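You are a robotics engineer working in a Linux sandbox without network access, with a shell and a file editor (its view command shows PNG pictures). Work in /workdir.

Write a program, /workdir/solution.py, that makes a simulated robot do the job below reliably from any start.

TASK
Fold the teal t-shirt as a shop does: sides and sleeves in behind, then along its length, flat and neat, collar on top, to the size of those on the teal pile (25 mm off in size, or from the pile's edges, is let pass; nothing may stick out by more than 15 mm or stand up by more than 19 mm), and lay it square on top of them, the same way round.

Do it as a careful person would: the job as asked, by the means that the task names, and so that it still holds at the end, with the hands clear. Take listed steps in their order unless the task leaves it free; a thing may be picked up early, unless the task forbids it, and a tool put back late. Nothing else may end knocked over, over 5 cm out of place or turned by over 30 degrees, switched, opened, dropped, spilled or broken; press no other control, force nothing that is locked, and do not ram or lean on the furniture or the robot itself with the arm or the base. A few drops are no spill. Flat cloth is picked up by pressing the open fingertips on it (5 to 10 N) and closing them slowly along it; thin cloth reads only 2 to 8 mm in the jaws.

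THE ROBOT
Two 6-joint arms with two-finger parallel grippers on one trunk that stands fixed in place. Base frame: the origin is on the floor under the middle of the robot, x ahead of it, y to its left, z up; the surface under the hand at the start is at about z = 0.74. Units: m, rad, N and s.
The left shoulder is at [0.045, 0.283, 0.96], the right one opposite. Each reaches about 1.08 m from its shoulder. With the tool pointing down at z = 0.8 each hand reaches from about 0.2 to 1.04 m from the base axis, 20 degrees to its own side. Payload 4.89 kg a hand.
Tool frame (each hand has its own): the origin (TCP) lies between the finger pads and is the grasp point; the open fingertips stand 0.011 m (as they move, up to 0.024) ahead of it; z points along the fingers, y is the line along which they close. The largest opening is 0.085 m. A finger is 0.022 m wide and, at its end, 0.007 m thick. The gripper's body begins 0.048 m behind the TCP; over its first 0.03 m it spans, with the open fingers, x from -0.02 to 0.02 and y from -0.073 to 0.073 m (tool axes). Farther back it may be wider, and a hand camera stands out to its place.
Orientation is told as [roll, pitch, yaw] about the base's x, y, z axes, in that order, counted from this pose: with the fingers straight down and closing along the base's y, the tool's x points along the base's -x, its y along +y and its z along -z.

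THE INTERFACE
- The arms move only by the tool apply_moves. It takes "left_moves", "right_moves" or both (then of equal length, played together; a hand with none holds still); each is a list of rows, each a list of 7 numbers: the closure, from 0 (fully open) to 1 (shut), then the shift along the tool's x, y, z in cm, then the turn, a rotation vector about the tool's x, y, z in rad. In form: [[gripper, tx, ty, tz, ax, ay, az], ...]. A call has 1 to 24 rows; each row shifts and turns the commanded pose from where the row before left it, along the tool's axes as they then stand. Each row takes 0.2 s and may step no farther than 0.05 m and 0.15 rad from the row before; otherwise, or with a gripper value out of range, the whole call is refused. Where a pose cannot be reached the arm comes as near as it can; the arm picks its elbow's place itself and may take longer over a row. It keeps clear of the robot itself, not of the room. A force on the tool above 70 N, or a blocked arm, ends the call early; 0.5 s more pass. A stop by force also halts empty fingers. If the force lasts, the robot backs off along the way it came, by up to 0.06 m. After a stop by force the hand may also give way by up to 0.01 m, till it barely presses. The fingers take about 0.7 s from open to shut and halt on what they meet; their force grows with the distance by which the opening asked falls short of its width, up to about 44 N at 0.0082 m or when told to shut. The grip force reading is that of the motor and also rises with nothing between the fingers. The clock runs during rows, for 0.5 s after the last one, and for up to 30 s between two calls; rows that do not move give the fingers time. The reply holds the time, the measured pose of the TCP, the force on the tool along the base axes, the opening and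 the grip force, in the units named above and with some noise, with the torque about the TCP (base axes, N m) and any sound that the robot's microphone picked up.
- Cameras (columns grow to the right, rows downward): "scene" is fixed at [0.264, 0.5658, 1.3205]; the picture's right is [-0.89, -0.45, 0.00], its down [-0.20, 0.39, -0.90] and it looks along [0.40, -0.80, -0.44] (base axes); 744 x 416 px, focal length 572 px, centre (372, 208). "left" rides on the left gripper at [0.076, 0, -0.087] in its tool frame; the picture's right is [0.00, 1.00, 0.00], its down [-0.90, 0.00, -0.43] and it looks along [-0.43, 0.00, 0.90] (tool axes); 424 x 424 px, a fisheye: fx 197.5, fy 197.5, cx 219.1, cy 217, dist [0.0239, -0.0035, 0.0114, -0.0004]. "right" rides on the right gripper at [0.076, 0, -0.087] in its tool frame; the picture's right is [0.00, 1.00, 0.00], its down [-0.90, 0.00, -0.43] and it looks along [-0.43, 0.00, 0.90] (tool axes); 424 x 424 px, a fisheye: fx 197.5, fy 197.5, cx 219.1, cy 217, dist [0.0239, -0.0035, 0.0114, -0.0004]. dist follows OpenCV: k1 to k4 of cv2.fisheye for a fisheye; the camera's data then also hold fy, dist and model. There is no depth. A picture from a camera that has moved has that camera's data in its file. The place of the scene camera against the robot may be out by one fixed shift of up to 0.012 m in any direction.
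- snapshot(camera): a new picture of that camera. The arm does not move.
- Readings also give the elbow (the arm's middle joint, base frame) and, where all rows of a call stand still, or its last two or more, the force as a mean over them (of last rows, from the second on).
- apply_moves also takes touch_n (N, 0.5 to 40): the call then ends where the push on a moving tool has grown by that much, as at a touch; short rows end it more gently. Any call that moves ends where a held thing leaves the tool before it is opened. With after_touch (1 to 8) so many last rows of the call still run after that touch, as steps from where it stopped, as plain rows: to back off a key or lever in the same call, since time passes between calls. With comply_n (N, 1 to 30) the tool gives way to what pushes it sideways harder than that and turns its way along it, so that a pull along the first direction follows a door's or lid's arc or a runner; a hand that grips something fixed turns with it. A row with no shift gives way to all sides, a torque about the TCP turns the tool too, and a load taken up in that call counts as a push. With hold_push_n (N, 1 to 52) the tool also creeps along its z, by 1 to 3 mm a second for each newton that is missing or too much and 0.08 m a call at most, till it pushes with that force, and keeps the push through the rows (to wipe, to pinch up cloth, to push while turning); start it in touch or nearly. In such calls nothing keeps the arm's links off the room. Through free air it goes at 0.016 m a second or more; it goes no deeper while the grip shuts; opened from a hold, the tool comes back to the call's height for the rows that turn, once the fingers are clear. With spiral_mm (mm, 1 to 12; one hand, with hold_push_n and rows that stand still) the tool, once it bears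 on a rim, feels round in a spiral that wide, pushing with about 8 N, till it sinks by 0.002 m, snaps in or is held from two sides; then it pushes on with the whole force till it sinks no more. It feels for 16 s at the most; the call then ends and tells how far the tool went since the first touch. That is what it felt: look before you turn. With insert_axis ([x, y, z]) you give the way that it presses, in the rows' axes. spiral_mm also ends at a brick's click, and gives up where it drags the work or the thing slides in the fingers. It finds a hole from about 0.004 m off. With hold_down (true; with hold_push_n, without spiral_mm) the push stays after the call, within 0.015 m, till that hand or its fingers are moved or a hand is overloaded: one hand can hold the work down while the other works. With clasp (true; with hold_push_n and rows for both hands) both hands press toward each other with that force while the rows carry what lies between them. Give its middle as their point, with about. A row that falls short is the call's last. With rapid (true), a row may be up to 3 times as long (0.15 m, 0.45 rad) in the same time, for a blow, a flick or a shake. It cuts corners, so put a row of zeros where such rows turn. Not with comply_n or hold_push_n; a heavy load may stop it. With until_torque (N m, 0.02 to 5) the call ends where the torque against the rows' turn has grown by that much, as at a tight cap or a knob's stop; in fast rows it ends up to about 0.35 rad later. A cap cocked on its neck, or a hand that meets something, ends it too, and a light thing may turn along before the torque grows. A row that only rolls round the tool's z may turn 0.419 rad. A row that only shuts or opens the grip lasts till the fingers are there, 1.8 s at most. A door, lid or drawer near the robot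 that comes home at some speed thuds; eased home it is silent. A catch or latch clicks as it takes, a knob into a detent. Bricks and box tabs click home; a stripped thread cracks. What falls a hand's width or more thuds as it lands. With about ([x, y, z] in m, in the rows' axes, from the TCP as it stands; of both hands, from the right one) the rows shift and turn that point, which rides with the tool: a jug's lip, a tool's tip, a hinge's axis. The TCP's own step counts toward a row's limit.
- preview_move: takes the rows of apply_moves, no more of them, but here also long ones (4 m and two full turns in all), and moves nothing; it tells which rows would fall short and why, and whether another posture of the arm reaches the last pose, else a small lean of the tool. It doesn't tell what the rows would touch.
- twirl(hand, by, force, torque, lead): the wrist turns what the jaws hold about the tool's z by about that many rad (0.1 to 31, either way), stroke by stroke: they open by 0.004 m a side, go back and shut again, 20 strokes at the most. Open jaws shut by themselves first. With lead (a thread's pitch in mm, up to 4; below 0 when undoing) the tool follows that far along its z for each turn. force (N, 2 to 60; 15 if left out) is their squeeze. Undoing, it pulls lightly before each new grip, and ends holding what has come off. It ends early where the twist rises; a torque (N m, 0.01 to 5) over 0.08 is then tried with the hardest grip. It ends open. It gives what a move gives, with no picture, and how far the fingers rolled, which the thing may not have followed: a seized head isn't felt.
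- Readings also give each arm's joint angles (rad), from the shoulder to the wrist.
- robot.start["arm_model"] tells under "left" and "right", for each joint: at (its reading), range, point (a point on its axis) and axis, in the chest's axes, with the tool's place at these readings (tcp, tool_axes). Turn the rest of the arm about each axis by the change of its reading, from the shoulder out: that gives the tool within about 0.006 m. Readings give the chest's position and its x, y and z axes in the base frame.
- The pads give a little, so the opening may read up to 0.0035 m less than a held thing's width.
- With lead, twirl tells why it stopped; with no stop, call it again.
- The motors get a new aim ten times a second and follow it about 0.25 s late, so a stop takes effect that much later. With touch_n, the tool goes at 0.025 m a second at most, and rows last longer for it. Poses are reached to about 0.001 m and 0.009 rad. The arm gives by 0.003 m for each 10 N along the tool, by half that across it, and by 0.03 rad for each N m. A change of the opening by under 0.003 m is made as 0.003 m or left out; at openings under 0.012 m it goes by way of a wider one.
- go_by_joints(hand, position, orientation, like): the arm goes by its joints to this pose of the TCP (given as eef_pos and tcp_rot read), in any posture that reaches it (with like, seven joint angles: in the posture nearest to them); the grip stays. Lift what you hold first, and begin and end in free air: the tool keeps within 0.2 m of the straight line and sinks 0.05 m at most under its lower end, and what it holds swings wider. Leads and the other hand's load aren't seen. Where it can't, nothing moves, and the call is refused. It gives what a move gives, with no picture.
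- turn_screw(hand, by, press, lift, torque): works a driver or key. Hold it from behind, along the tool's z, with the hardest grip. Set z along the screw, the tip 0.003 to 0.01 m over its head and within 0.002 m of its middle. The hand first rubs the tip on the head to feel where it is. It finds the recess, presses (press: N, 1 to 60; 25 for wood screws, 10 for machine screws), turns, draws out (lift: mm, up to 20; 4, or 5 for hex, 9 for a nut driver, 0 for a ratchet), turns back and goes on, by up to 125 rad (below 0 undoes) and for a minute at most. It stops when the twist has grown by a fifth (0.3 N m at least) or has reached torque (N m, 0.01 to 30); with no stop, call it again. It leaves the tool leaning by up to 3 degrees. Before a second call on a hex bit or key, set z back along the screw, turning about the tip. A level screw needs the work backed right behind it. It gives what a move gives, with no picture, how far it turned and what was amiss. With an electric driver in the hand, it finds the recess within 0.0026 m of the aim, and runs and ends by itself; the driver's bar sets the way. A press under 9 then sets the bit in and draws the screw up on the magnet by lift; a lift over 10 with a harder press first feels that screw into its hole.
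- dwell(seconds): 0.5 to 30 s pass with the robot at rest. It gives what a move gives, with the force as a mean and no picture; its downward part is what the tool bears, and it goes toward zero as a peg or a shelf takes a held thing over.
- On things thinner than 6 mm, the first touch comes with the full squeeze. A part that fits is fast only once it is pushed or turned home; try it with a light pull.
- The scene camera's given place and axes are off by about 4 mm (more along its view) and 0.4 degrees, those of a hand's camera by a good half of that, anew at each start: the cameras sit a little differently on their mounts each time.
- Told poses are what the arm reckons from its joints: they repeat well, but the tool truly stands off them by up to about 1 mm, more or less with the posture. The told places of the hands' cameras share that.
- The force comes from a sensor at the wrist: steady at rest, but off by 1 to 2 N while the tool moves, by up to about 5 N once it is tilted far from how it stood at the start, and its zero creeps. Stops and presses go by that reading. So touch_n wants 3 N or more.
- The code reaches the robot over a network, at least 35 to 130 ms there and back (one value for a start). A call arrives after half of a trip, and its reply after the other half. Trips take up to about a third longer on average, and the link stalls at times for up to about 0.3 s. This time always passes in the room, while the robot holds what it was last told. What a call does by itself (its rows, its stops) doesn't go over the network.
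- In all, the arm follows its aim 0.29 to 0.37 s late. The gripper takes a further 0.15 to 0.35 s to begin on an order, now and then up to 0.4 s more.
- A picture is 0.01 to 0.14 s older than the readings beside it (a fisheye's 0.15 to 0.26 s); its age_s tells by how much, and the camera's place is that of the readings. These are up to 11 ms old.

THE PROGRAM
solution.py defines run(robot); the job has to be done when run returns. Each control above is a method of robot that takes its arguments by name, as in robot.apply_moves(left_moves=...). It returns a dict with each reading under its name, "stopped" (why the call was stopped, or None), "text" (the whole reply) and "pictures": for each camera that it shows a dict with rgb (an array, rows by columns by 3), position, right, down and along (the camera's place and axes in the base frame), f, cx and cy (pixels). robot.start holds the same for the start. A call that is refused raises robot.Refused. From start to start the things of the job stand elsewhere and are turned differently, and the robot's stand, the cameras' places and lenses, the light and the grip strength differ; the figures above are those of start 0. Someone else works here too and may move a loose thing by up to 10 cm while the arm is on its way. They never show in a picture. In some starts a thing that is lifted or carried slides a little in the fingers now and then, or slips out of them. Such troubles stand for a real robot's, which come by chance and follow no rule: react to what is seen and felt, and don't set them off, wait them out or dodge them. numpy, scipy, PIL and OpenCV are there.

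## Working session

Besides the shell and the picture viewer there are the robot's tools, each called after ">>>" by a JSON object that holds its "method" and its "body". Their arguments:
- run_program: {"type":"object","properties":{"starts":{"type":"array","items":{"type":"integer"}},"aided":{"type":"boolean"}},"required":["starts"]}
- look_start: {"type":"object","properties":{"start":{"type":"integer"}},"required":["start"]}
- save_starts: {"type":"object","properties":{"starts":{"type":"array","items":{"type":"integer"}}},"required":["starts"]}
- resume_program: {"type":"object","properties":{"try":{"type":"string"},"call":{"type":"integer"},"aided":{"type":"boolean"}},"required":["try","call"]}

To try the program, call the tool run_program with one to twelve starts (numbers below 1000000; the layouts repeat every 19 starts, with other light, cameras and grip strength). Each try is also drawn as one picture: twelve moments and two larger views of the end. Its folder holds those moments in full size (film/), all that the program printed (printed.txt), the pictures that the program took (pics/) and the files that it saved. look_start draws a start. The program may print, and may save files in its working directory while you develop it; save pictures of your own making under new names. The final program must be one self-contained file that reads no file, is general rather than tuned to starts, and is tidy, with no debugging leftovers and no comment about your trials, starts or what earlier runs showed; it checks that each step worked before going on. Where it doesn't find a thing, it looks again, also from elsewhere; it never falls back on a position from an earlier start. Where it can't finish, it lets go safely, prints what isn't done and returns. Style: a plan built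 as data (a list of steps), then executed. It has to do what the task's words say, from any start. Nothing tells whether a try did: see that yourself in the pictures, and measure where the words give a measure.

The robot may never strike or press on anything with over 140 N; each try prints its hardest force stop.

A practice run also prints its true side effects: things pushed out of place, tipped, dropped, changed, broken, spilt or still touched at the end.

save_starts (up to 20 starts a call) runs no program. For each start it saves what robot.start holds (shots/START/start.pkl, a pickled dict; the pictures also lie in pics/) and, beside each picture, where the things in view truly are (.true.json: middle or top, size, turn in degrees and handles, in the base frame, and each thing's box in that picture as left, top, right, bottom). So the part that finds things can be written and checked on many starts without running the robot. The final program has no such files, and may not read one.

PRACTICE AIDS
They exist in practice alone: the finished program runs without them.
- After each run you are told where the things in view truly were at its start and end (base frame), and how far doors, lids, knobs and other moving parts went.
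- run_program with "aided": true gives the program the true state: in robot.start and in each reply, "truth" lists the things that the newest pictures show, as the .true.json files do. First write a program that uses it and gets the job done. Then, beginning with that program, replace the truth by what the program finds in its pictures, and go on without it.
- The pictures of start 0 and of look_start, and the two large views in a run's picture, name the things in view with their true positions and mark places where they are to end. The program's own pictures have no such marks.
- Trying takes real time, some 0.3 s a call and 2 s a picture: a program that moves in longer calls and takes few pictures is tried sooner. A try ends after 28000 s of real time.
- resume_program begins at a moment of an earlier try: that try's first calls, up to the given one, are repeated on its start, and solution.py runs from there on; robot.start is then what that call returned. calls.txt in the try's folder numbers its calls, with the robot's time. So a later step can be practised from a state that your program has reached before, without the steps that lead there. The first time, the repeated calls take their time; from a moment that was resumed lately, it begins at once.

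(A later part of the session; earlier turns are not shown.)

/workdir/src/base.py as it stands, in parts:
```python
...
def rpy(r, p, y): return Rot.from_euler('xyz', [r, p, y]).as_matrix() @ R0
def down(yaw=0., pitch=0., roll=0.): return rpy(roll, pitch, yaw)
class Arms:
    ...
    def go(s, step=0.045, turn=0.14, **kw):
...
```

>>> {"method": "run_program", "body": {"starts": [0], "aided": true}}

```text
start 0: the program ran to its end; ended at 11 s after 12 calls; force stops 0; side effects: none; picture: runs/002_start0/film.png
truly, at the start (base frame, m): teal t-shirt middle [0.603, -0.038, 0.788], its own corners (two of the hem, then the upper outer ends) [[0.612, -0.132, 0.748], [0.584, -0.027, 0.746], [0.734, -0.118, 0.756], [0.544, -0.108, 0.745]], the middle of its top edge [0.636, 0.073, 0.748], 12% lying open; laundry basket middle [0.626, -0.03, 0.782], turned -90.0 degrees
truly, at the end (base frame, m): teal t-shirt middle [0.603, -0.038, 0.788], its own corners (two of the hem, then the upper outer ends) [[0.612, -0.132, 0.748], [0.584, -0.027, 0.746], [0.734, -0.118, 0.756], [0.544, -0.108, 0.745]], the middle of its top edge [0.636, 0.073, 0.748], 12% lying open; folded teal t-shirt middle [0.64, -0.834, 0.773], turned -89.0 degrees; folded teal t-shirt middle [0.648, -0.836, 0.753], turned -90.0 degrees; uniform tray middle [0.639, -0.837, 0.745], turned -89.0 degrees; laundry basket middle [0.626, -0.03, 0.782], turned -90.0 degrees
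]
right joints allow a turn about the tool's z of: [3.665, -2.443]
chest position: [-0.0, 0.0001, 0.96]
chest axes: [[1.0, 0.0, 0.0], [0.0, 1.0, 0.0], [0.0, 0.0, 1.0]] ['stopped', 'text', 'time_s', 'left_eef_pos', 'left_tcp_rot', 'left_force', 'left_moment', 'left_finger_gap', 'left_grasp_force', 'left_joint angles', 'left_elbow', 'right_eef_pos', 'right_tcp_rot', 'right_force', 'right_moment', 'right_finger_gap', 'right_grasp_force', 'right_joint angles', 'right_elbow', "right joints allow a turn about the tool's z of", 'chest position', 'chest axes', 'truth', 'pictures'] [] 20.200080156326294
taken ['stopped', 'text', 'taken', 'truth', 'pictures'] 22.229511499404907
[{'name': 'teal t-shirt', 'centre': [0.603, -0.038, 0.788], 'corners': [[0.752, -0.101, 0.752], [0.705, 0.047, 0.746], [0.527, 0.025, 0.805], [0.533, -0.129, 0.747]], 'top_z': 0.888, 'own_corners': [[0.612, -0.132, 0.748], [0.584, -0.027, 0.746], [0.734, -0.118, 0.756], [0.544, -0.108, 0.745]], 'lies_open': 0.12, 'neck': [0.636, 0.073, 0.748]}, {'name': 'folded teal t-shirt', 'centre': [0.64, -0.834, 0.773], 'size': [0.286, 0.372, 0.02], 'yaw': -89.0, 'tilt': 0, 'foot_top_z': [0.764, 0.783]}, {'name': 'folded teal t-shirt', 'centre': [0.648, -0.836, 0.753], 'size': [0.286, 0.372, 0.02], 'yaw': -90.0, 'tilt': 0, 'foot_top_z': [0.74, 0.766]}, {'name': 'uniform tray', 'centre': [0.639, -0.837, 0.745], 'size': [0.315, 0.402, 0.01], 'yaw': -89.0, 'tilt': 0, 'foot_top_z': [0.74, 0.75]}, {'name': 'laundry basket', 'centre': [0.626, -0.03, 0.782], 'size': [0.22, 0.29, 0.085], 'yaw': -90.0, 'tilt': 0, 'foot_top_z': [0.74, 0.825]}]
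0.45 left hand would fall short: row 12, 13, 14, 15, 16, 17, 18, 19, 20, 21 (row 12: joint 3 at its end (1 is at the shoulder); short by 0.02 m and 0.0 rad; no clear posture reaches the last pose from here)
0.6 left hand would fall short: row 10, 11, 12, 13, 14, 15, 16, 17, 18, 19, 20, 21 (row 10: joint 3 at its end (1 is at the shoulder); short by 0.027 m and 0.0 rad; no clear posture reaches the last pose from here)
0.75 left hand would fall short: row 7, 8, 9, 10, 11, 12, 13, 14, 15, 16, 17, 18, 19, 20, 21 (row 7: joint 3 at its end (1 is at the shoulder); short by 0.041 m and 0.0 rad; no clear posture reaches the last pose from here)
0.9 left hand would fall short: row 1, 2, 3, 4, 5, 6, 7, 8, 9, 10, 11, 12, 13, 14, 15, 16, 17, 18, 19, 20, 21 (row 1: joint 3 at its end (1 is at the shoulder); short by 0.017 m and 0.0 rad; no clear posture reaches the last pose from here)
```

```bash
cd /workdir; ls runs/002_start0 runs/002_start0/*/; cat runs/002_start0/calls.txt; head -c 2500 runs/002_start0/printed.txt; cat > src/cam.py <<'EOF'
import numpy as np, cv2
def project(pic, P):
    d = np.asarray(P, float) - pic['position']
    x, y, z = d @ pic['right'], d @ pic['down'], d @ pic['along']
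    if pic.get('model') == 'fisheye':
        r = np.hypot(x, y) + 1e-12; th = np.arctan2(r, z); k = pic['dist']; t2 = th * th
        td = th * (1 + t2 * (k[0] + t2 * (k[1] + t2 * (k[2] + t2 * k[3]))))
        return pic['cx'] + pic['f'] * td * x / r, pic['cy'] + pic['fy'] * td * y / r
    return pic['cx'] + pic['f'] * x / z, pic['cy'] + pic['f'] * y / z
def ortho(pic, z=0.74, x0=0.3, x1=1.2, y0=-1.2, y1=0.2, res=0.0015):
    X, Y = np.meshgrid(np.arange(x1, x0, -res), np.arange(y1, y0, -res), indexing='ij')
    u, v = project(pic, np.stack([X, Y, np.full_like(X, z)], -1))
    return cv2.remap(pic['rgb'], u.astype('f4'), v.astype('f4'), cv2.INTER_CUBIC)
EOF
python3 -c "
import sys; sys.path.insert(0,'src')
from cam import *
import pickle
s=pickle.load(open('runs/002_start0/shots.pkl','rb'))
raw=np.hstack([p['rgb'] for p in s])
o=[ortho(s[1],res=0.0015),ortho(s[3],z=0.78,x0=0.34,x1=0.94,y0=-1.15,y1=-0.5,res=0.001)]
o=np.hstack([x[:600] for x in o]); o=np.pad(o,((0,0),(0,raw.shape[1]-o.shape[1]),(0,0)))
cv2.imwrite('tmp/a.png',np.vstack([raw,o])[:,:,::-1])
"
```

```text
runs/002_start0:
calls.txt
film
film.png
pics
printed.txt
shots.pkl
solution.py

runs/002_start0/film/:
00_0s.png
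01_0s.png
02_5s.png
03_5s.png
04_5s.png
05_5s.png
06_11s.png
07_11s.png
08_11s.png
09_11s.png
10_11s.png
11_11s.png

runs/002_start0/pics/:
000_left.json
000_left.png
000_right.json
000_right.png
000_scene.json
000_scene.png
002_right.json
002_right.png
005_right.json
005_right.png
007_right.json
007_right.png
010_right.json
010_right.png
1 2.3 s apply_moves
2 2.4 s snapshot
3 5.4 s apply_moves
4 5.5 s snapshot
5 7.8 s apply_moves
6 7.9 s snapshot
7 10.8 s apply_moves
8 10.9 s snapshot
9 11.0 s preview_move
10 11.1 s preview_move
11 11.2 s preview_move
12 11.2 s preview_move
time_s: 2.3
left_eef_pos: [0.6285, 0.2225, 1.0279]
left_tcp_rot: [0.0, 0.0, 0.0]
left_force: [0.1, 0.3, -0.1]
left_moment: [-0.04, 0.01, -0.01]
left_finger_gap: 0.0853
left_grasp_force: 0.0
left_joint angles: [0.11, 0.257, 0.0, 1.574, 1.831, 1.571, 0.11]
left_elbow: [0.167, 0.4007, 1.3711]
right_eef_pos: [0.5988, -0.1037, 1.2442]
right_tcp_rot: [0.002, 0.425, 0.002]
right_force: [0.1, -0.4, 0.3]
right_moment: [0.06, 0.06, -0.01]
right_finger_gap: 0.0853
right_grasp_force: 0.0
right_joint angles: [0.271, 0.81, 0.0, 0.065, 0.463, 1.459, 0.246]
right_elbow: [0.355, -0.331, 1.253]
right hand out of reach, approached as far as the arm can: row 6 (row 6: joint 3 at its end (1 is at the shoulder); short by 0.007 m and 0.017 rad)
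right joints allow a turn about the tool's z of: [2.793, -3.142]
chest position: [-0.0, 0.0001, 0.96]
chest axes: [[1.0, 0.0001, 0.0], [-0.0001, 1.0, 0.0], [0.0, 0.0, 1.0]] ['stopped', 'text', 'time_s', 'left_eef_pos', 'left_tcp_rot', 'left_force', 'left_moment', 'left_finger_gap', 'left_grasp_force', 'left_joint angles', 'left_elbow', 'right_eef_pos', 'right_tcp_rot', 'right_force', 'right_moment', 'right_finger_gap', 'right_grasp_force', 'right_joint angles', 'right_elbow', 'right hand out of reach, approached as far as the arm can', "right joints allow a turn about the tool's z of", 'chest position', 'chest axes', 'truth', 'pictures'] [] 2.9374046325683594
taken ['stopped', 'text', 'taken', 'truth', 'pictures'] 4.821197509765625
[{'name': 'teal t-shirt', 'centre': [0.603, -0.038, 0.788], 'corners': [[0.752, -0.101, 0.752], [0.705, 0.047, 0.746], [0.527, 0.025, 0.805], [0.533, -0.129, 0.747]], 'top_z': 0.888, 'own_corners': [[0.612, -0.132, 0.748], [0.584, -0.027, 0.746], [0.734, -0.118, 0.756], [0.544, -0.108, 0.745]], 'lies_open': 0.12, 'neck': [0.636, 0.073, 0.748]}, {'name': 'laundry basket', 'centre': [0.626, -0.03, 0.782], 'size': [0.22, 0.29, 0.085], 'yaw': -90.0, 'tilt': 0, 'foot_top_z': [0.74, 0.825]}]
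time_s: 5.4
left_eef_pos: [0.6285, 0.2224, 1.0278]
left_tcp_rot: [0.0, 0.0, 0.0]
left_force: [0.4, 0.6, -0.1]
left_moment: [-0.08, 0.07, -0.01]
left_finger_gap: 0.0853
left_grasp_force: 0.2
left_joint angles: [0.11, 0.257, 0.0, 1.574, 1.833, 1.571, 0.11]
left_elbow: [0.167, 0.4007, 1.3711]
right_eef_pos: [0.6002, -0.3984, 1.2499]
right_tcp_rot: [-0.005, 0.44, -0.003]
right_force: [0.0, 0.1, 0.7]
right_moment: [-0.01, 0.03, 0.02]
right_finger_gap: 0.0853
right_grasp_force: 0.1
right_joint angles: [-0.175, 0.45, 0.0, 0.677, 0.695, 
```

View /workdir/tmp/a.png

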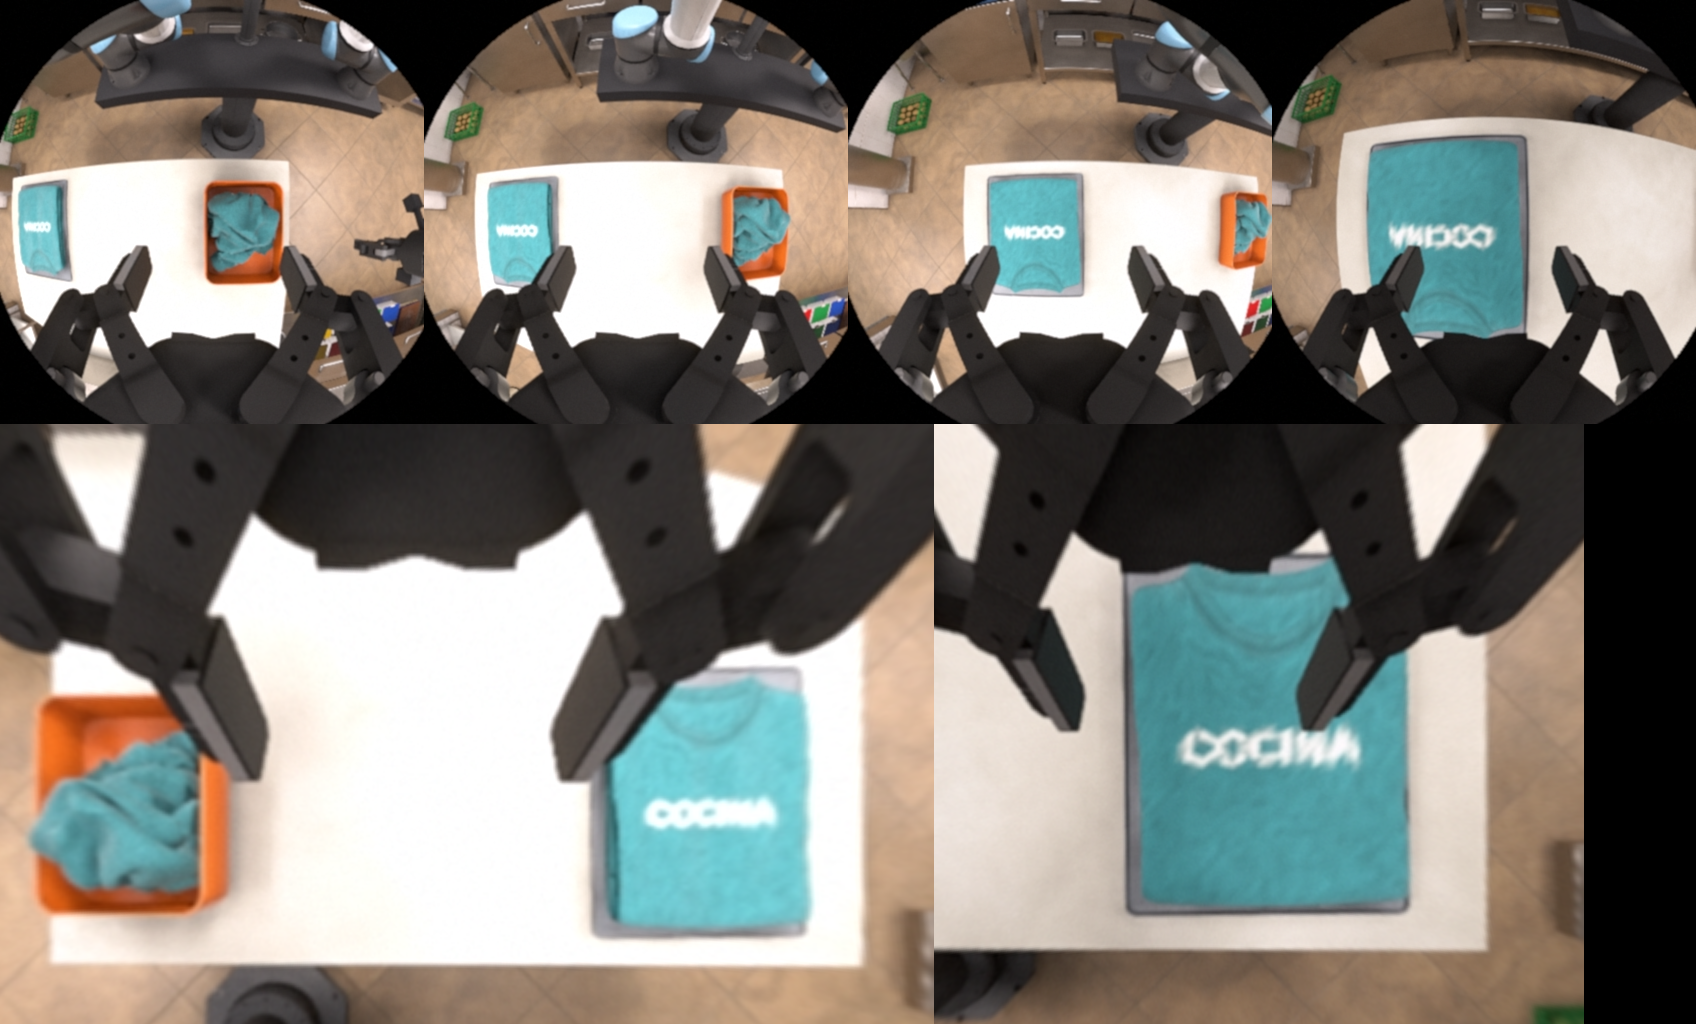

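View /workdir/runs/002_start0/film.png

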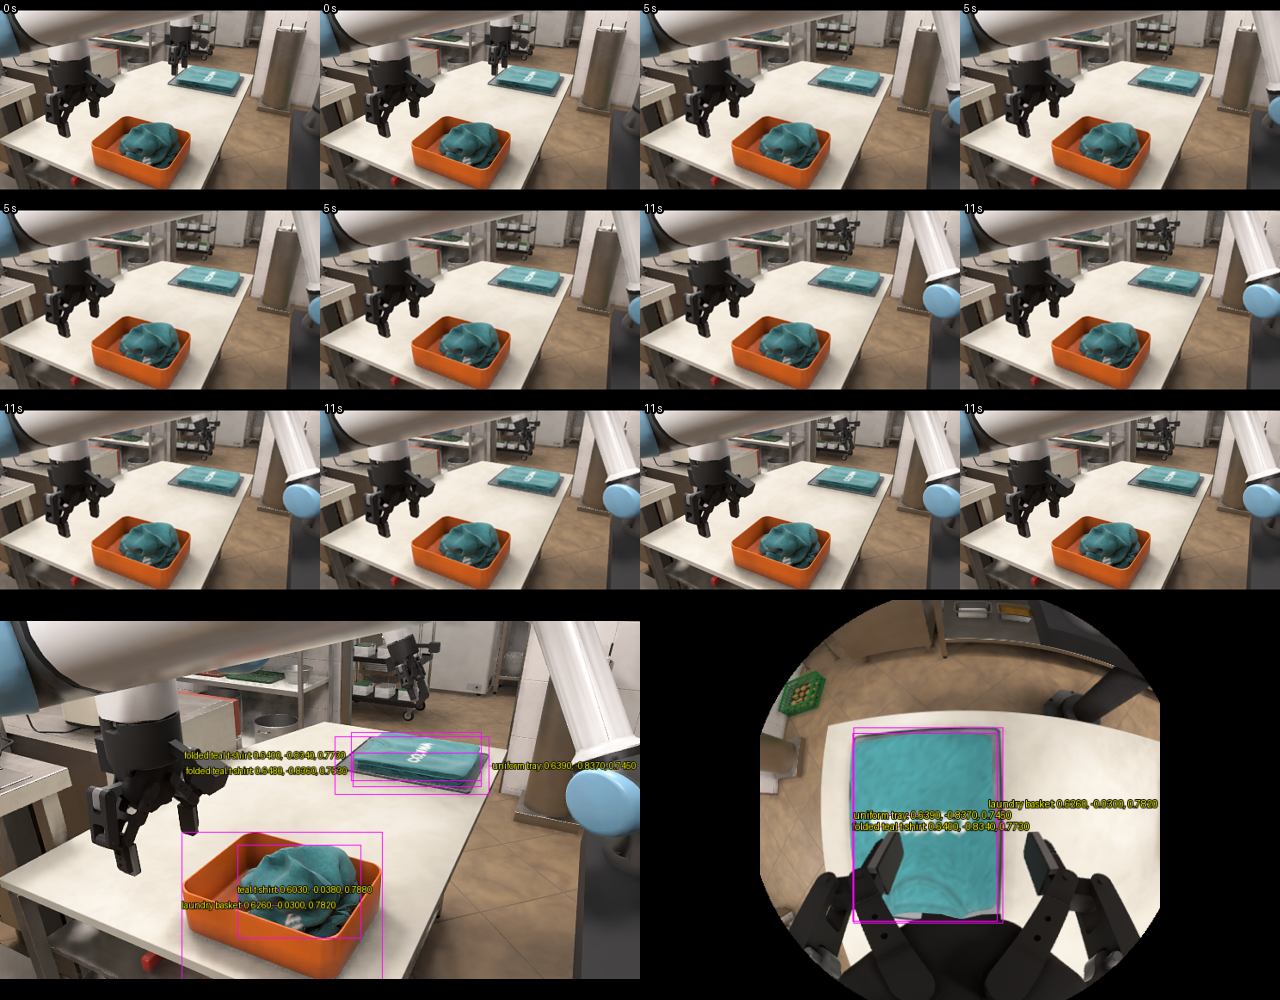

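```bash
cd /workdir; cat > src/kin.py <<'EOF'
import numpy as np
from scipy.spatial.transform import Rotation as Rot
class Chain:
    def __init__(s, model, chest):
        keep = [i for i in range(7) if np.linalg.norm(model['axis'][i]) > 0.5]
        s.keep = keep
        s.at = np.array(model['at'])[keep]; s.lo, s.hi = np.array(model['range'])[keep].T
        s.point = np.array(model['point'])[keep] + chest
        ax = np.array(model['axis'])[keep]; s.axis = ax / np.linalg.norm(ax, axis=1)[:, None]
        s.tcp = np.array(model['tcp']) + chest; s.R = Rot.from_matrix(np.array(model['tool_axes']).T).as_matrix()
    def fk(s, q):
        R, t = np.eye(3), np.zeros(3); pts, axs = [], []
        Rs = Rot.from_rotvec(s.axis * (q - s.at)[:, None]).as_matrix()
        for i in range(6):
            pts.append(R @ s.point[i] + t); axs.append(R @ s.axis[i])
            t = t + R @ (s.point[i] - Rs[i] @ s.point[i]); R = R @ Rs[i]
        return R @ s.tcp + t, R @ s.R, np.array(pts), np.array(axs)
    def ik(s, p, R, q0, it=40):
        q = np.array(q0, float)
        for _ in range(it):
            pc, Rc, pts, axs = s.fk(q)
            e = np.r_[p - pc, 0.3 * Rot.from_matrix(R @ Rc.T).as_rotvec()]
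            if np.linalg.norm(e) < 3e-4: return q, True
            J = np.vstack([np.cross(axs, pc - pts).T, 0.3 * axs.T])
            dq = J.T @ np.linalg.solve(J @ J.T + 1e-4 * np.eye(6), e)
            q = np.clip(q + dq * min(1, 0.3 / np.abs(dq).max()), s.lo, s.hi)
        return q, False
EOF
python3 - <<'EOF'
import sys; sys.path.insert(0,'src')
from kin import *; from base import *
s=pickle.load(open('shots/0/start.pkl','rb'))
C={h:Chain(s['arm_model'][h],np.array(s['chest position'])) for h in ('left','right')}
def reach(h,p,R):
    c=C[h]; q=c.at.copy(); p0,Ra=c.tcp,c.R; rv=Rot.from_matrix(Ra.T@R).as_rotvec()
    for t in np.linspace(0.2,1,5):
        q,ok=c.ik(p0+(p-p0)*t,Ra@Rot.from_rotvec(rv*t).as_matrix(),q,15)
    return ok,q
for h in C:
  b=np.array([0.06,0.42 if h=='left' else -0.42])
  print(h,'min tilt (deg) to reach z=0.75')
  ys=np.arange(0.2,-1.01,-0.1)
  print('     ',' '.join('%5.1f'%y for y in ys))
  for x in np.arange(1.1,0.35,-0.1):
    row=[]
    for y in ys:
        d=np.array([x,y])-b; az=np.arctan2(d[1],d[0]); best='    -'
        for tilt in (0,15,30,45,60):
            if reach(h,np.array([x,y,0.75]),rpy(0,-np.radians(tilt),az))[0]: best='%5d'%tilt;break
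        row.append(best)
    print('%4.1f '%x,' '.join(row))
EOF
cat src/base.py > solution.py; cat >> solution.py <<'EOF'
def look_R(d, up=(0,0,1)):
    z=np.array(d,float); z/=np.linalg.norm(z); x=np.array(up,float); x-=z*(x@z); x/=np.linalg.norm(x)
    return np.stack([x,np.cross(z,x),z],1)
def run(robot):
    a = Arms(robot); shots = []
    t=time.time()
    def rep(tag):
        r=a.last; print(tag, r['time_s'], round(time.time()-t), r['stopped'], r['left_eef_pos'], r['left_force'], r['left_finger_gap'], r['left_grasp_force'])
    def snap(c):
        r = robot.snapshot(camera=c); shots.append(r['pictures'][c]); print([x for x in r['truth'] if x['name']=='teal t-shirt'])
    a.go(right=((0.6,-0.5,1.1),down()), left=((0.6,-0.02,1.0),down())); rep('above')
    a.go(left=((0.6,-0.02,0.83),down()),step=0.02); rep('down')
    a.last=robot.apply_moves(left_moves=[[1,0,0,0,0,0,0]]*3); a.grip['left']=1; rep('shut')
    a.go(left=((0.6,-0.02,1.1),down()),step=0.03); rep('lift'); snap('scene')
    a.go(left=((0.62,0.1,1.5),down(-0.5,-1.4)),step=0.03); rep('lift'); snap('scene')
    a.go(right=((0.55,-0.4,1.2),down(1.3,-1.0))); snap('right')
    a.last=robot.dwell(seconds=3); rep('dwell');snap('right'); snap('left')
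    pickle.dump(shots, open('shots.pkl', 'wb'))
EOF
```

```text
left min tilt (deg) to reach z=0.75
        0.2   0.1   0.0  -0.1  -0.2  -0.3  -0.4  -0.5  -0.6  -0.7  -0.8  -0.9  -1.0
 1.1     60     -     -     -     -     -     -     -     -     -     -     -     -
 1.0     15    30    30     -     -     -     -     -     -     -     -     -     -
 0.9      0     0    15    30    45     -     -     -     -     -     -     -     -
 0.8      0     0     0     0    15    30     -     -     -     -     -     -     -
 0.7      0     0     0     0     0    15    45     -     -     -     -     -     -
 0.6      0     0     0     0     0     0    15    60     -     -     -     -     -
 0.5      0     0     0     0     0     0    15    30     -     -     -     -     -
 0.4      0     0     0     0     0     0     0    15     -     -     -     -     -
right min tilt (deg) to reach z=0.75
        0.2   0.1   0.0  -0.1  -0.2  -0.3  -0.4  -0.5  -0.6  -0.7  -0.8  -0.9  -1.0
 1.1      -     -     -     -    60    45    45    45    45     -     -     -     -
 1.0      -     -    30    30    15    15    15    15    15    15    30    45     -
 0.9     45    30    15     0     0     0     0     0     0     0     0    15    30
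 0.8     15     0     0     0     0     0     0     0     0     0     0     0    15
 0.7      0     0     0     0     0     0     0     0     0     0     0     0     0
 0.6      0     0     0     0     0     0     0     0     0     0     0     0     0
 0.5      0     0     0     0     0     0     0     0     0     0     0     0     0
 0.4      0     0     0     0     0     0     0     0     0     0     0     0     0
```

>>> {"method": "run_program", "body": {"starts": [0], "aided": true}}

```text
start 0: the program ran to its end; ended at 23 s after 12 calls; force stops 0; side effects: staff tee is still touched; picture: runs/003_start0/film.png
truly, at the start (base frame, m): teal t-shirt middle [0.603, -0.038, 0.788], its own corners (two of the hem, then the upper outer ends) [[0.612, -0.132, 0.748], [0.584, -0.027, 0.746], [0.734, -0.118, 0.756], [0.544, -0.108, 0.745]], the middle of its top edge [0.636, 0.073, 0.748], 12% lying open; laundry basket middle [0.626, -0.03, 0.782], turned -90.0 degrees
truly, at the end (base frame, m): teal t-shirt middle [0.659, 0.078, 1.315], its own corners (two of the hem, then the upper outer ends) [[0.743, 0.008, 1.247], [0.72, 0.078, 1.29], [0.692, 0.061, 1.16], [0.682, 0.014, 1.11]], the middle of its top edge [0.594, 0.145, 1.13], 9% lying open
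truly, parts that move: brown carton left top flap turns from 90 (shut) to 0 (open) degrees: 0 at the start, 0 to 0 on the way, 0 at the end
above 3.0 5 None [0.6, -0.0185, 1.0006] [0.0, 0.1, -0.3] 0.0853 0.1
down 6.3 59 None [0.5998, -0.0215, 0.8289] [-0.1, 0.7, 1.4] 0.0853 0.5
shut 9.7 165 None [0.5998, -0.0214, 0.8292] [-0.3, 0.4, 1.3] 0.0073 25.5
lift 12.3 239 None [0.5994, -0.0209, 1.0993] [0.1, 0.3, -1.5] 0.0073 25.0
[{'name': 'teal t-shirt', 'centre': [0.581, -0.021, 0.914], 'corners': [[0.66, 0.05, 0.787], [0.513, 0.065, 0.763], [0.519, -0.111, 0.745], [0.6, -0.133, 0.82]], 'top_z': 1.12, 'own_corners': [[0.613, -0.093, 0.813], [0.584, -0.035, 0.844], [0.643, 0.011, 0.767], [0.542, -0.108, 0.745]], 'lies_open': 0.09, 'neck': [0.518, 0.046, 0.764]}]
lift 16.0 317 None [0.6214, 0.1002, 1.5011] [-0.4, 0.1, -2.2] 0.0073 24.1
[{'name': 'teal t-shirt', 'centre': [0.661, 0.081, 1.316], 'corners': [[0.743, 0.134, 1.313], [0.602, 0.172, 1.129], [0.553, 0.037, 1.148], [0.749, -0.015, 1.29]], 'top_z': 1.537, 'own_corners': [[0.743, 0.009, 1.247], [0.722, 0.079, 1.291], [0.693, 0.067, 1.161], [0.686, 0.021, 1.109]], 'lies_open': 0.09, 'neck': [0.599, 0.152, 1.132]}]
[{'name': 'teal t-shirt', 'centre': [0.659, 0.078, 1.315], 'corners': [[0.739, 0.133, 1.311], [0.596, 0.164, 1.127], [0.55, 0.028, 1.149], [0.749, -0.016, 1.29]], 'top_z': 1.536, 'own_corners': [[0.743, 0.009, 1.247], [0.72, 0.078, 1.29], [0.692, 0.061, 1.16], [0.682, 0.014, 1.109]], 'lies_open': 0.09, 'neck': [0.593, 0.145, 1.13]}]
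dwell 22.8 454 None [0.621, 0.1, 1.5002] [-0.5, 0.1, -2.1] 0.0073 24.7
[{'name': 'teal t-shirt', 'centre': [0.659, 0.078, 1.315], 'corners': [[0.74, 0.133, 1.311], [0.596, 0.164, 1.127], [0.55, 0.028, 1.149], [0.748, -0.016, 1.29]], 'top_z': 1.536, 'own_corners': [[0.743, 0.008, 1.247], [0.72, 0.078, 1.29], [0.692, 0.061, 1.16], [0.682, 0.014, 1.109]], 'lies_open': 0.09, 'neck': [0.594, 0.145, 1.13]}]
[{'name': 'teal t-shirt', 'centre': [0.659, 0.078, 1.315], 'corners': [[0.74, 0.133, 1.311], [0.596, 0.165, 1.127], [0.55, 0.028, 1.149], [0.748, -0.016, 1.29]], 'top_z': 1.536, 'own_corners': [[0.743, 0.008, 1.247], [0.72, 0.078, 1.29], [0.692, 0.061, 1.16], [0.682, 0.014, 1.11]], 'lies_open': 0.09, 'neck': [0.594, 0.145, 1.13]}]
```

```bash
cd /workdir; cat runs/003_start0/calls.txt; python3 -c "
import pickle,cv2,numpy as np
s=pickle.load(open('runs/003_start0/shots.pkl','rb'))
a=np.hstack([s[0]['rgb'],s[1]['rgb']]); b=np.hstack([cv2.resize(p['rgb'],(744,744),interpolation=cv2.INTER_CUBIC) for p in s[3:5]])
cv2.imwrite('tmp/a.png',np.vstack([a,b])[:,:,::-1])
"
```

```text
1 3.0 s apply_moves
2 6.3 s apply_moves
3 9.7 s apply_moves
4 12.3 s apply_moves
5 12.4 s snapshot
6 16.0 s apply_moves
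7 16.0 s snapshot
8 19.1 s apply_moves
9 19.2 s snapshot
10 22.8 s dwell
11 22.9 s snapshot
12 23.0 s snapshot
```

View /workdir/tmp/a.png

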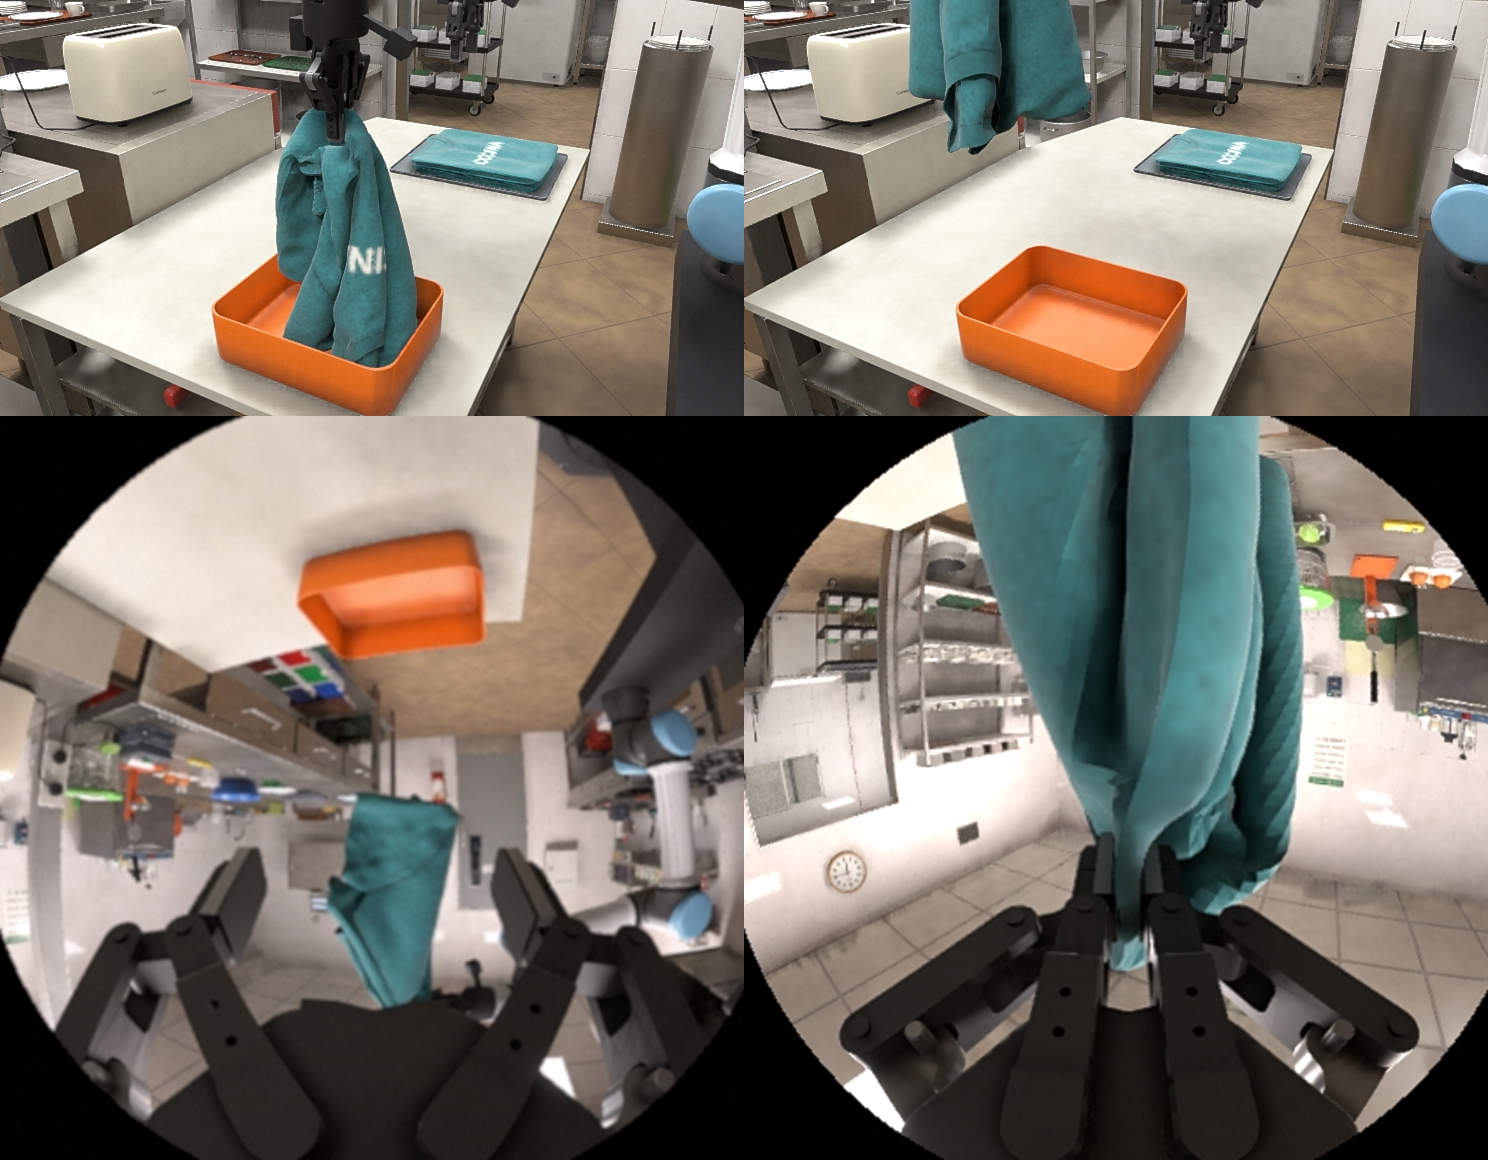

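```bash
cd /workdir; cat src/base.py > solution.py; cat >> solution.py <<'EOF'
def run(robot):
    a = Arms(robot); shots = []
    t=time.time()
    for p in [(0.68,-0.2,1.13),(0.72,-0.8,1.1)]:
        a.go(right=(p, down()), step=0.13, rapid=True)
        r = robot.snapshot(camera='right'); shots.append((r['pictures']['right'], r['truth']))
    pickle.dump(shots, open('shots.pkl', 'wb'))
    print('wall %.0f %.0f'%(t%10000, time.time()%10000))
EOF
```

```text
(no output)
```

>>> {"method": "run_program", "body": {"starts": [1,2,3,4,5,6,7,8,9,10,11,12], "aided": true}}

```text
start 1: the program ran to its end; ended at 4 s after 4 calls; force stops 0; side effects: none; picture: runs/004_start1/film.png
truly, at the start (base frame, m): teal t-shirt middle [0.601, -0.038, 0.788], its own corners (two of the hem, then the upper outer ends) [[0.621, -0.131, 0.748], [0.581, -0.03, 0.745], [0.74, -0.102, 0.756], [0.55, -0.114, 0.745]], the middle of its top edge [0.62, 0.076, 0.748], 12% lying open; laundry basket middle [0.623, -0.028, 0.782], turned -83.0 degrees
truly, at the end (base frame, m): teal t-shirt middle [0.601, -0.038, 0.788], its own corners (two of the hem, then the upper outer ends) [[0.621, -0.131, 0.748], [0.581, -0.03, 0.745], [0.74, -0.102, 0.756], [0.55, -0.114, 0.745]], the middle of its top edge [0.62, 0.076, 0.748], 12% lying open; folded teal t-shirt middle [0.654, -0.722, 0.773], turned -92.0 degrees; folded teal t-shirt middle [0.664, -0.728, 0.753], turned -93.0 degrees; uniform tray middle [0.653, -0.725, 0.745], turned -93.0 degrees; laundry basket middle [0.623, -0.028, 0.782], turned -83.0 degrees
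wall 5920 5928

start 2: the program ran to its end; ended at 4 s after 4 calls; force stops 0; side effects: none; picture: runs/004_start2/film.png
truly, at the start (base frame, m): teal t-shirt middle [0.535, -0.02, 0.788], its own corners (two of the hem, then the upper outer ends) [[0.543, -0.114, 0.748], [0.516, -0.009, 0.746], [0.665, -0.101, 0.756], [0.475, -0.089, 0.745]], the middle of its top edge [0.568, 0.091, 0.748], 12% lying open; laundry basket middle [0.558, -0.012, 0.782], turned -90.0 degrees
truly, at the end (base frame, m): teal t-shirt middle [0.535, -0.02, 0.788], its own corners (two of the hem, then the upper outer ends) [[0.543, -0.114, 0.748], [0.516, -0.009, 0.746], [0.665, -0.101, 0.756], [0.475, -0.089, 0.745]], the middle of its top edge [0.568, 0.091, 0.748], 12% lying open; folded teal t-shirt middle [0.648, -0.759, 0.773], turned -85.0 degrees; folded teal t-shirt middle [0.656, -0.756, 0.753], turned -86.0 degrees; uniform tray middle [0.647, -0.762, 0.745], turned -85.0 degrees; laundry basket middle [0.558, -0.012, 0.782], turned -90.0 degrees
wall 5864 5872

start 3: the program ran to its end; ended at 4 s after 4 calls; force stops 0; side effects: none; picture: runs/004_start3/film.png
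truly, at the start (base frame, m): teal t-shirt middle [0.602, -0.025, 0.788], its own corners (two of the hem, then the upper outer ends) [[0.597, -0.119, 0.748], [0.585, -0.012, 0.746], [0.719, -0.124, 0.756], [0.533, -0.085, 0.745]], the middle of its top edge [0.652, 0.08, 0.748], 12% lying open; laundry basket middle [0.626, -0.02, 0.782], turned -99.0 degrees
truly, at the end (base frame, m): teal t-shirt middle [0.602, -0.025, 0.788], its own corners (two of the hem, then the upper outer ends) [[0.597, -0.119, 0.748], [0.585, -0.012, 0.746], [0.719, -0.124, 0.756], [0.533, -0.085, 0.745]], the middle of its top edge [0.652, 0.08, 0.748], 12% lying open; folded teal t-shirt middle [0.645, -0.797, 0.773], turned -86.0 degrees; folded teal t-shirt middle [0.653, -0.795, 0.753], turned -87.0 degrees; uniform tray middle [0.645, -0.799, 0.745], turned -86.0 degrees; laundry basket middle [0.626, -0.02, 0.782], turned -99.0 degrees
wall 5869 5876

start 4: the program ran to its end; ended at 4 s after 4 calls; force stops 0; side effects: none; picture: runs/004_start4/film.png
truly, at the start (base frame, m): teal t-shirt middle [0.558, -0.039, 0.788], its own corners (two of the hem, then the upper outer ends) [[0.57, -0.133, 0.748], [0.539, -0.029, 0.746], [0.691, -0.114, 0.756], [0.501, -0.111, 0.745]], the middle of its top edge [0.587, 0.073, 0.748], 12% lying open; laundry basket middle [0.58, -0.03, 0.782], turned -88.0 degrees
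truly, at the end (base frame, m): teal t-shirt middle [0.558, -0.039, 0.788], its own corners (two of the hem, then the upper outer ends) [[0.57, -0.133, 0.748], [0.539, -0.029, 0.746], [0.691, -0.114, 0.756], [0.501, -0.111, 0.745]], the middle of its top edge [0.587, 0.073, 0.748], 12% lying open; folded teal t-shirt middle [0.639, -0.786, 0.773], turned -79.0 degrees; laundry basket middle [0.58, -0.03, 0.782], turned -88.0 degrees; folded teal t-shirt middle [0.646, -0.783, 0.753], turned -80.0 degrees; uniform tray middle [0.638, -0.788, 0.745], turned -80.0 degrees
wall 5921 5929

start 5: the program ran to its end; ended at 5 s after 4 calls; force stops 0; side effects: none; picture: runs/004_start5/film.png
truly, at the start (base frame, m): teal t-shirt middle [0.595, -0.037, 0.788], its own corners (two of the hem, then the upper outer ends) [[0.606, -0.131, 0.748], [0.576, -0.027, 0.746], [0.727, -0.114, 0.756], [0.537, -0.108, 0.745]], the middle of its top edge [0.625, 0.075, 0.748], 12% lying open; laundry basket middle [0.617, -0.028, 0.782], turned -89.0 degrees
truly, at the end (base frame, m): teal t-shirt middle [0.595, -0.037, 0.788], its own corners (two of the hem, then the upper outer ends) [[0.606, -0.131, 0.748], [0.576, -0.027, 0.746], [0.727, -0.114, 0.756], [0.537, -0.108, 0.745]], the middle of its top edge [0.625, 0.075, 0.748], 12% lying open; laundry basket middle [0.617, -0.028, 0.782], turned -89.0 degrees; folded teal t-shirt middle [0.652, -0.719, 0.773], turned -89.0 degrees; folded teal t-shirt middle [0.661, -0.722, 0.753], turned -91.0 degrees; uniform tray middle [0.651, -0.722, 0.745], turned -90.0 degrees
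wall 5916 5925

start 6: the program ran to its end; ended at 3 s after 4 calls; force stops 0; side effects: none; picture: runs/004_start6/film.png
truly, at the start (base frame, m): teal t-shirt middle [0.599, -0.021, 0.788], its own corners (two of the hem, then the upper outer ends) [[0.615, -0.115, 0.748], [0.579, -0.012, 0.746], [0.736, -0.09, 0.756], [0.545, -0.096, 0.745]], the middle of its top edge [0.622, 0.092, 0.748], 12% lying open; laundry basket middle [0.621, -0.011, 0.782], turned -85.0 degrees
truly, at the end (base frame, m): teal t-shirt middle [0.599, -0.021, 0.788], its own corners (two of the hem, then the upper outer ends) [[0.615, -0.115, 0.748], [0.579, -0.012, 0.746], [0.736, -0.09, 0.756], [0.545, -0.096, 0.745]], the middle of its top edge [0.622, 0.092, 0.748], 12% lying open; folded teal t-shirt middle [0.646, -0.832, 0.773], turned -90.0 degrees; folded teal t-shirt middle [0.655, -0.835, 0.753], turned -91.0 degrees; uniform tray middle [0.645, -0.835, 0.745], turned -90.0 degrees; laundry basket middle [0.621, -0.011, 0.782], turned -85.0 degrees
wall 5868 5875

start 7: the program ran to its end; ended at 4 s after 4 calls; force stops 0; side effects: none; picture: runs/004_start7/film.png
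truly, at the start (base frame, m): teal t-shirt middle [0.545, -0.04, 0.788], its own corners (two of the hem, then the upper outer ends) [[0.558, -0.133, 0.748], [0.525, -0.03, 0.746], [0.679, -0.112, 0.756], [0.489, -0.112, 0.745]], the middle of its top edge [0.571, 0.073, 0.748], 12% lying open; laundry basket middle [0.567, -0.03, 0.782], turned -87.0 degrees
truly, at the end (base frame, m): teal t-shirt middle [0.545, -0.04, 0.788], its own corners (two of the hem, then the upper outer ends) [[0.558, -0.133, 0.748], [0.525, -0.03, 0.746], [0.679, -0.112, 0.756], [0.489, -0.112, 0.745]], the middle of its top edge [0.571, 0.073, 0.748], 12% lying open; folded teal t-shirt middle [0.638, -0.838, 0.773], turned -83.0 degrees; folded teal t-shirt middle [0.645, -0.832, 0.753], turned -84.0 degrees; uniform tray middle [0.637, -0.84, 0.745], turned -84.0 degrees; laundry basket middle [0.567, -0.03, 0.782], turned -87.0 degrees
wall 5867 5874

start 8: the program ran to its end; ended at 4 s after 4 calls; force stops 0; side effects: none; picture: runs/004_start8/film.png
truly, at the start (base frame, m): teal t-shirt middle [0.585, -0.038, 0.788], its own corners (two of the hem, then the upper outer ends) [[0.6, -0.131, 0.748], [0.565, -0.028, 0.746], [0.721, -0.108, 0.756], [0.53, -0.111, 0.745]], the middle of its top edge [0.61, 0.075, 0.748], 12% lying open; laundry basket middle [0.607, -0.028, 0.782], turned -86.0 degrees
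truly, at the end (base frame, m): teal t-shirt middle [0.585, -0.038, 0.788], its own corners (two of the hem, then the upper outer ends) [[0.6, -0.131, 0.748], [0.565, -0.028, 0.746], [0.721, -0.108, 0.756], [0.53, -0.111, 0.745]], the middle of its top edge [0.61, 0.075, 0.748], 12% lying open; folded teal t-shirt middle [0.648, -0.81, 0.773], turned -82.0 degrees; folded teal t-shirt middle [0.655, -0.805, 0.753], turned -83.0 degrees; uniform tray middle [0.647, -0.813, 0.745], turned -82.0 degrees; laundry basket middle [0.607, -0.028, 0.782], turned -86.0 degrees
wall 5917 5924

start 9: the program ran to its end; ended at 3 s after 4 calls; force stops 0; side effects: none; picture: runs/004_start9/film.png
truly, at the start (base frame, m): teal t-shirt middle [0.546, -0.011, 0.788], its own corners (two of the hem, then the upper outer ends) [[0.55, -0.106, 0.748], [0.528, 0.0, 0.746], [0.673, -0.097, 0.756], [0.483, -0.078, 0.745]], the middle of its top edge [0.584, 0.098, 0.748], 12% lying open; laundry basket middle [0.569, -0.004, 0.782], turned -93.0 degrees
truly, at the end (base frame, m): teal t-shirt middle [0.546, -0.011, 0.788], its own corners (two of the hem, then the upper outer ends) [[0.55, -0.106, 0.748], [0.528, 0.0, 0.746], [0.673, -0.097, 0.756], [0.483, -0.078, 0.745]], the middle of its top edge [0.584, 0.098, 0.748], 12% lying open; folded teal t-shirt middle [0.646, -0.832, 0.773], turned -90.0 degrees; folded teal t-shirt middle [0.655, -0.835, 0.753], turned -91.0 degrees; uniform tray middle [0.645, -0.835, 0.745], turned -90.0 degrees; laundry basket middle [0.569, -0.004, 0.782], turned -93.0 degrees
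wall 5914 5922

start 10: the program ran to its end; ended at 5 s after 4 calls; force stops 0; side effects: none; picture: runs/004_start10/film.png
truly, at the start (base frame, m): teal t-shirt middle [0.58, -0.017, 0.788], its own corners (two of the hem, then the upper outer ends) [[0.588, -0.111, 0.748], [0.561, -0.006, 0.746], [0.71, -0.097, 0.756], [0.52, -0.086, 0.745]], the middle of its top edge [0.613, 0.094, 0.748], 12% lying open; laundry basket middle [0.603, -0.009, 0.782], turned -90.0 degrees
truly, at the end (base frame, m): teal t-shirt middle [0.58, -0.017, 0.788], its own corners (two of the hem, then the upper outer ends) [[0.588, -0.111, 0.748], [0.561, -0.006, 0.746], [0.71, -0.097, 0.756], [0.52, -0.086, 0.745]], the middle of its top edge [0.613, 0.094, 0.748], 12% lying open; folded teal t-shirt middle [0.653, -0.824, 0.773], turned -92.0 degrees; folded teal t-shirt middle [0.662, -0.83, 0.753], turned -93.0 degrees; uniform tray middle [0.651, -0.827, 0.745], turned -93.0 degrees; laundry basket middle [0.603, -0.009, 0.782], turned -90.0 degrees
wall 5869 5877

start 11: the program ran to its end; ended at 3 s after 4 calls; force stops 0; side effects: none; picture: runs/004_start11/film.png
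truly, at the start (base frame, m): teal t-shirt middle [0.599, -0.033, 0.788], its own corners (two of the hem, then the upper outer ends) [[0.606, -0.128, 0.748], [0.58, -0.022, 0.746], [0.728, -0.115, 0.756], [0.538, -0.102, 0.745]], the middle of its top edge [0.634, 0.077, 0.748], 12% lying open; laundry basket middle [0.622, -0.026, 0.782], turned -91.0 degrees
truly, at the end (base frame, m): teal t-shirt middle [0.599, -0.033, 0.788], its own corners (two of the hem, then the upper outer ends) [[0.606, -0.128, 0.748], [0.58, -0.022, 0.746], [0.728, -0.115, 0.756], [0.538, -0.102, 0.745]], the middle of its top edge [0.634, 0.077, 0.748], 12% lying open; folded teal t-shirt middle [0.655, -0.787, 0.773], turned -84.0 degrees; folded teal t-shirt middle [0.662, -0.782, 0.753], turned -85.0 degrees; uniform tray middle [0.654, -0.79, 0.745], turned -84.0 degrees; laundry basket middle [0.622, -0.026, 0.782], turned -91.0 degrees
wall 5869 5876

start 12: the program ran to its end; ended at 4 s after 4 calls; force stops 0; side effects: none; picture: runs/004_start12/film.png
truly, at the start (base frame, m): teal t-shirt middle [0.594, -0.032, 0.788], its own corners (two of the hem, then the upper outer ends) [[0.604, -0.126, 0.748], [0.575, -0.022, 0.746], [0.725, -0.111, 0.756], [0.535, -0.102, 0.745]], the middle of its top edge [0.626, 0.079, 0.748], 12% lying open; laundry basket middle [0.617, -0.024, 0.782], turned -89.0 degrees
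truly, at the end (base frame, m): teal t-shirt middle [0.594, -0.032, 0.788], its own corners (two of the hem, then the upper outer ends) [[0.604, -0.126, 0.748], [0.575, -0.022, 0.746], [0.725, -0.111, 0.756], [0.535, -0.102, 0.745]], the middle of its top edge [0.626, 0.079, 0.748], 12% lying open; folded teal t-shirt middle [0.655, -0.796, 0.773], turned -86.0 degrees; folded teal t-shirt middle [0.663, -0.795, 0.753], turned -87.0 degrees; uniform tray middle [0.654, -0.799, 0.745], turned -87.0 degrees; laundry basket middle [0.617, -0.024, 0.782], turned -89.0 degrees
wall 5920 5928
```

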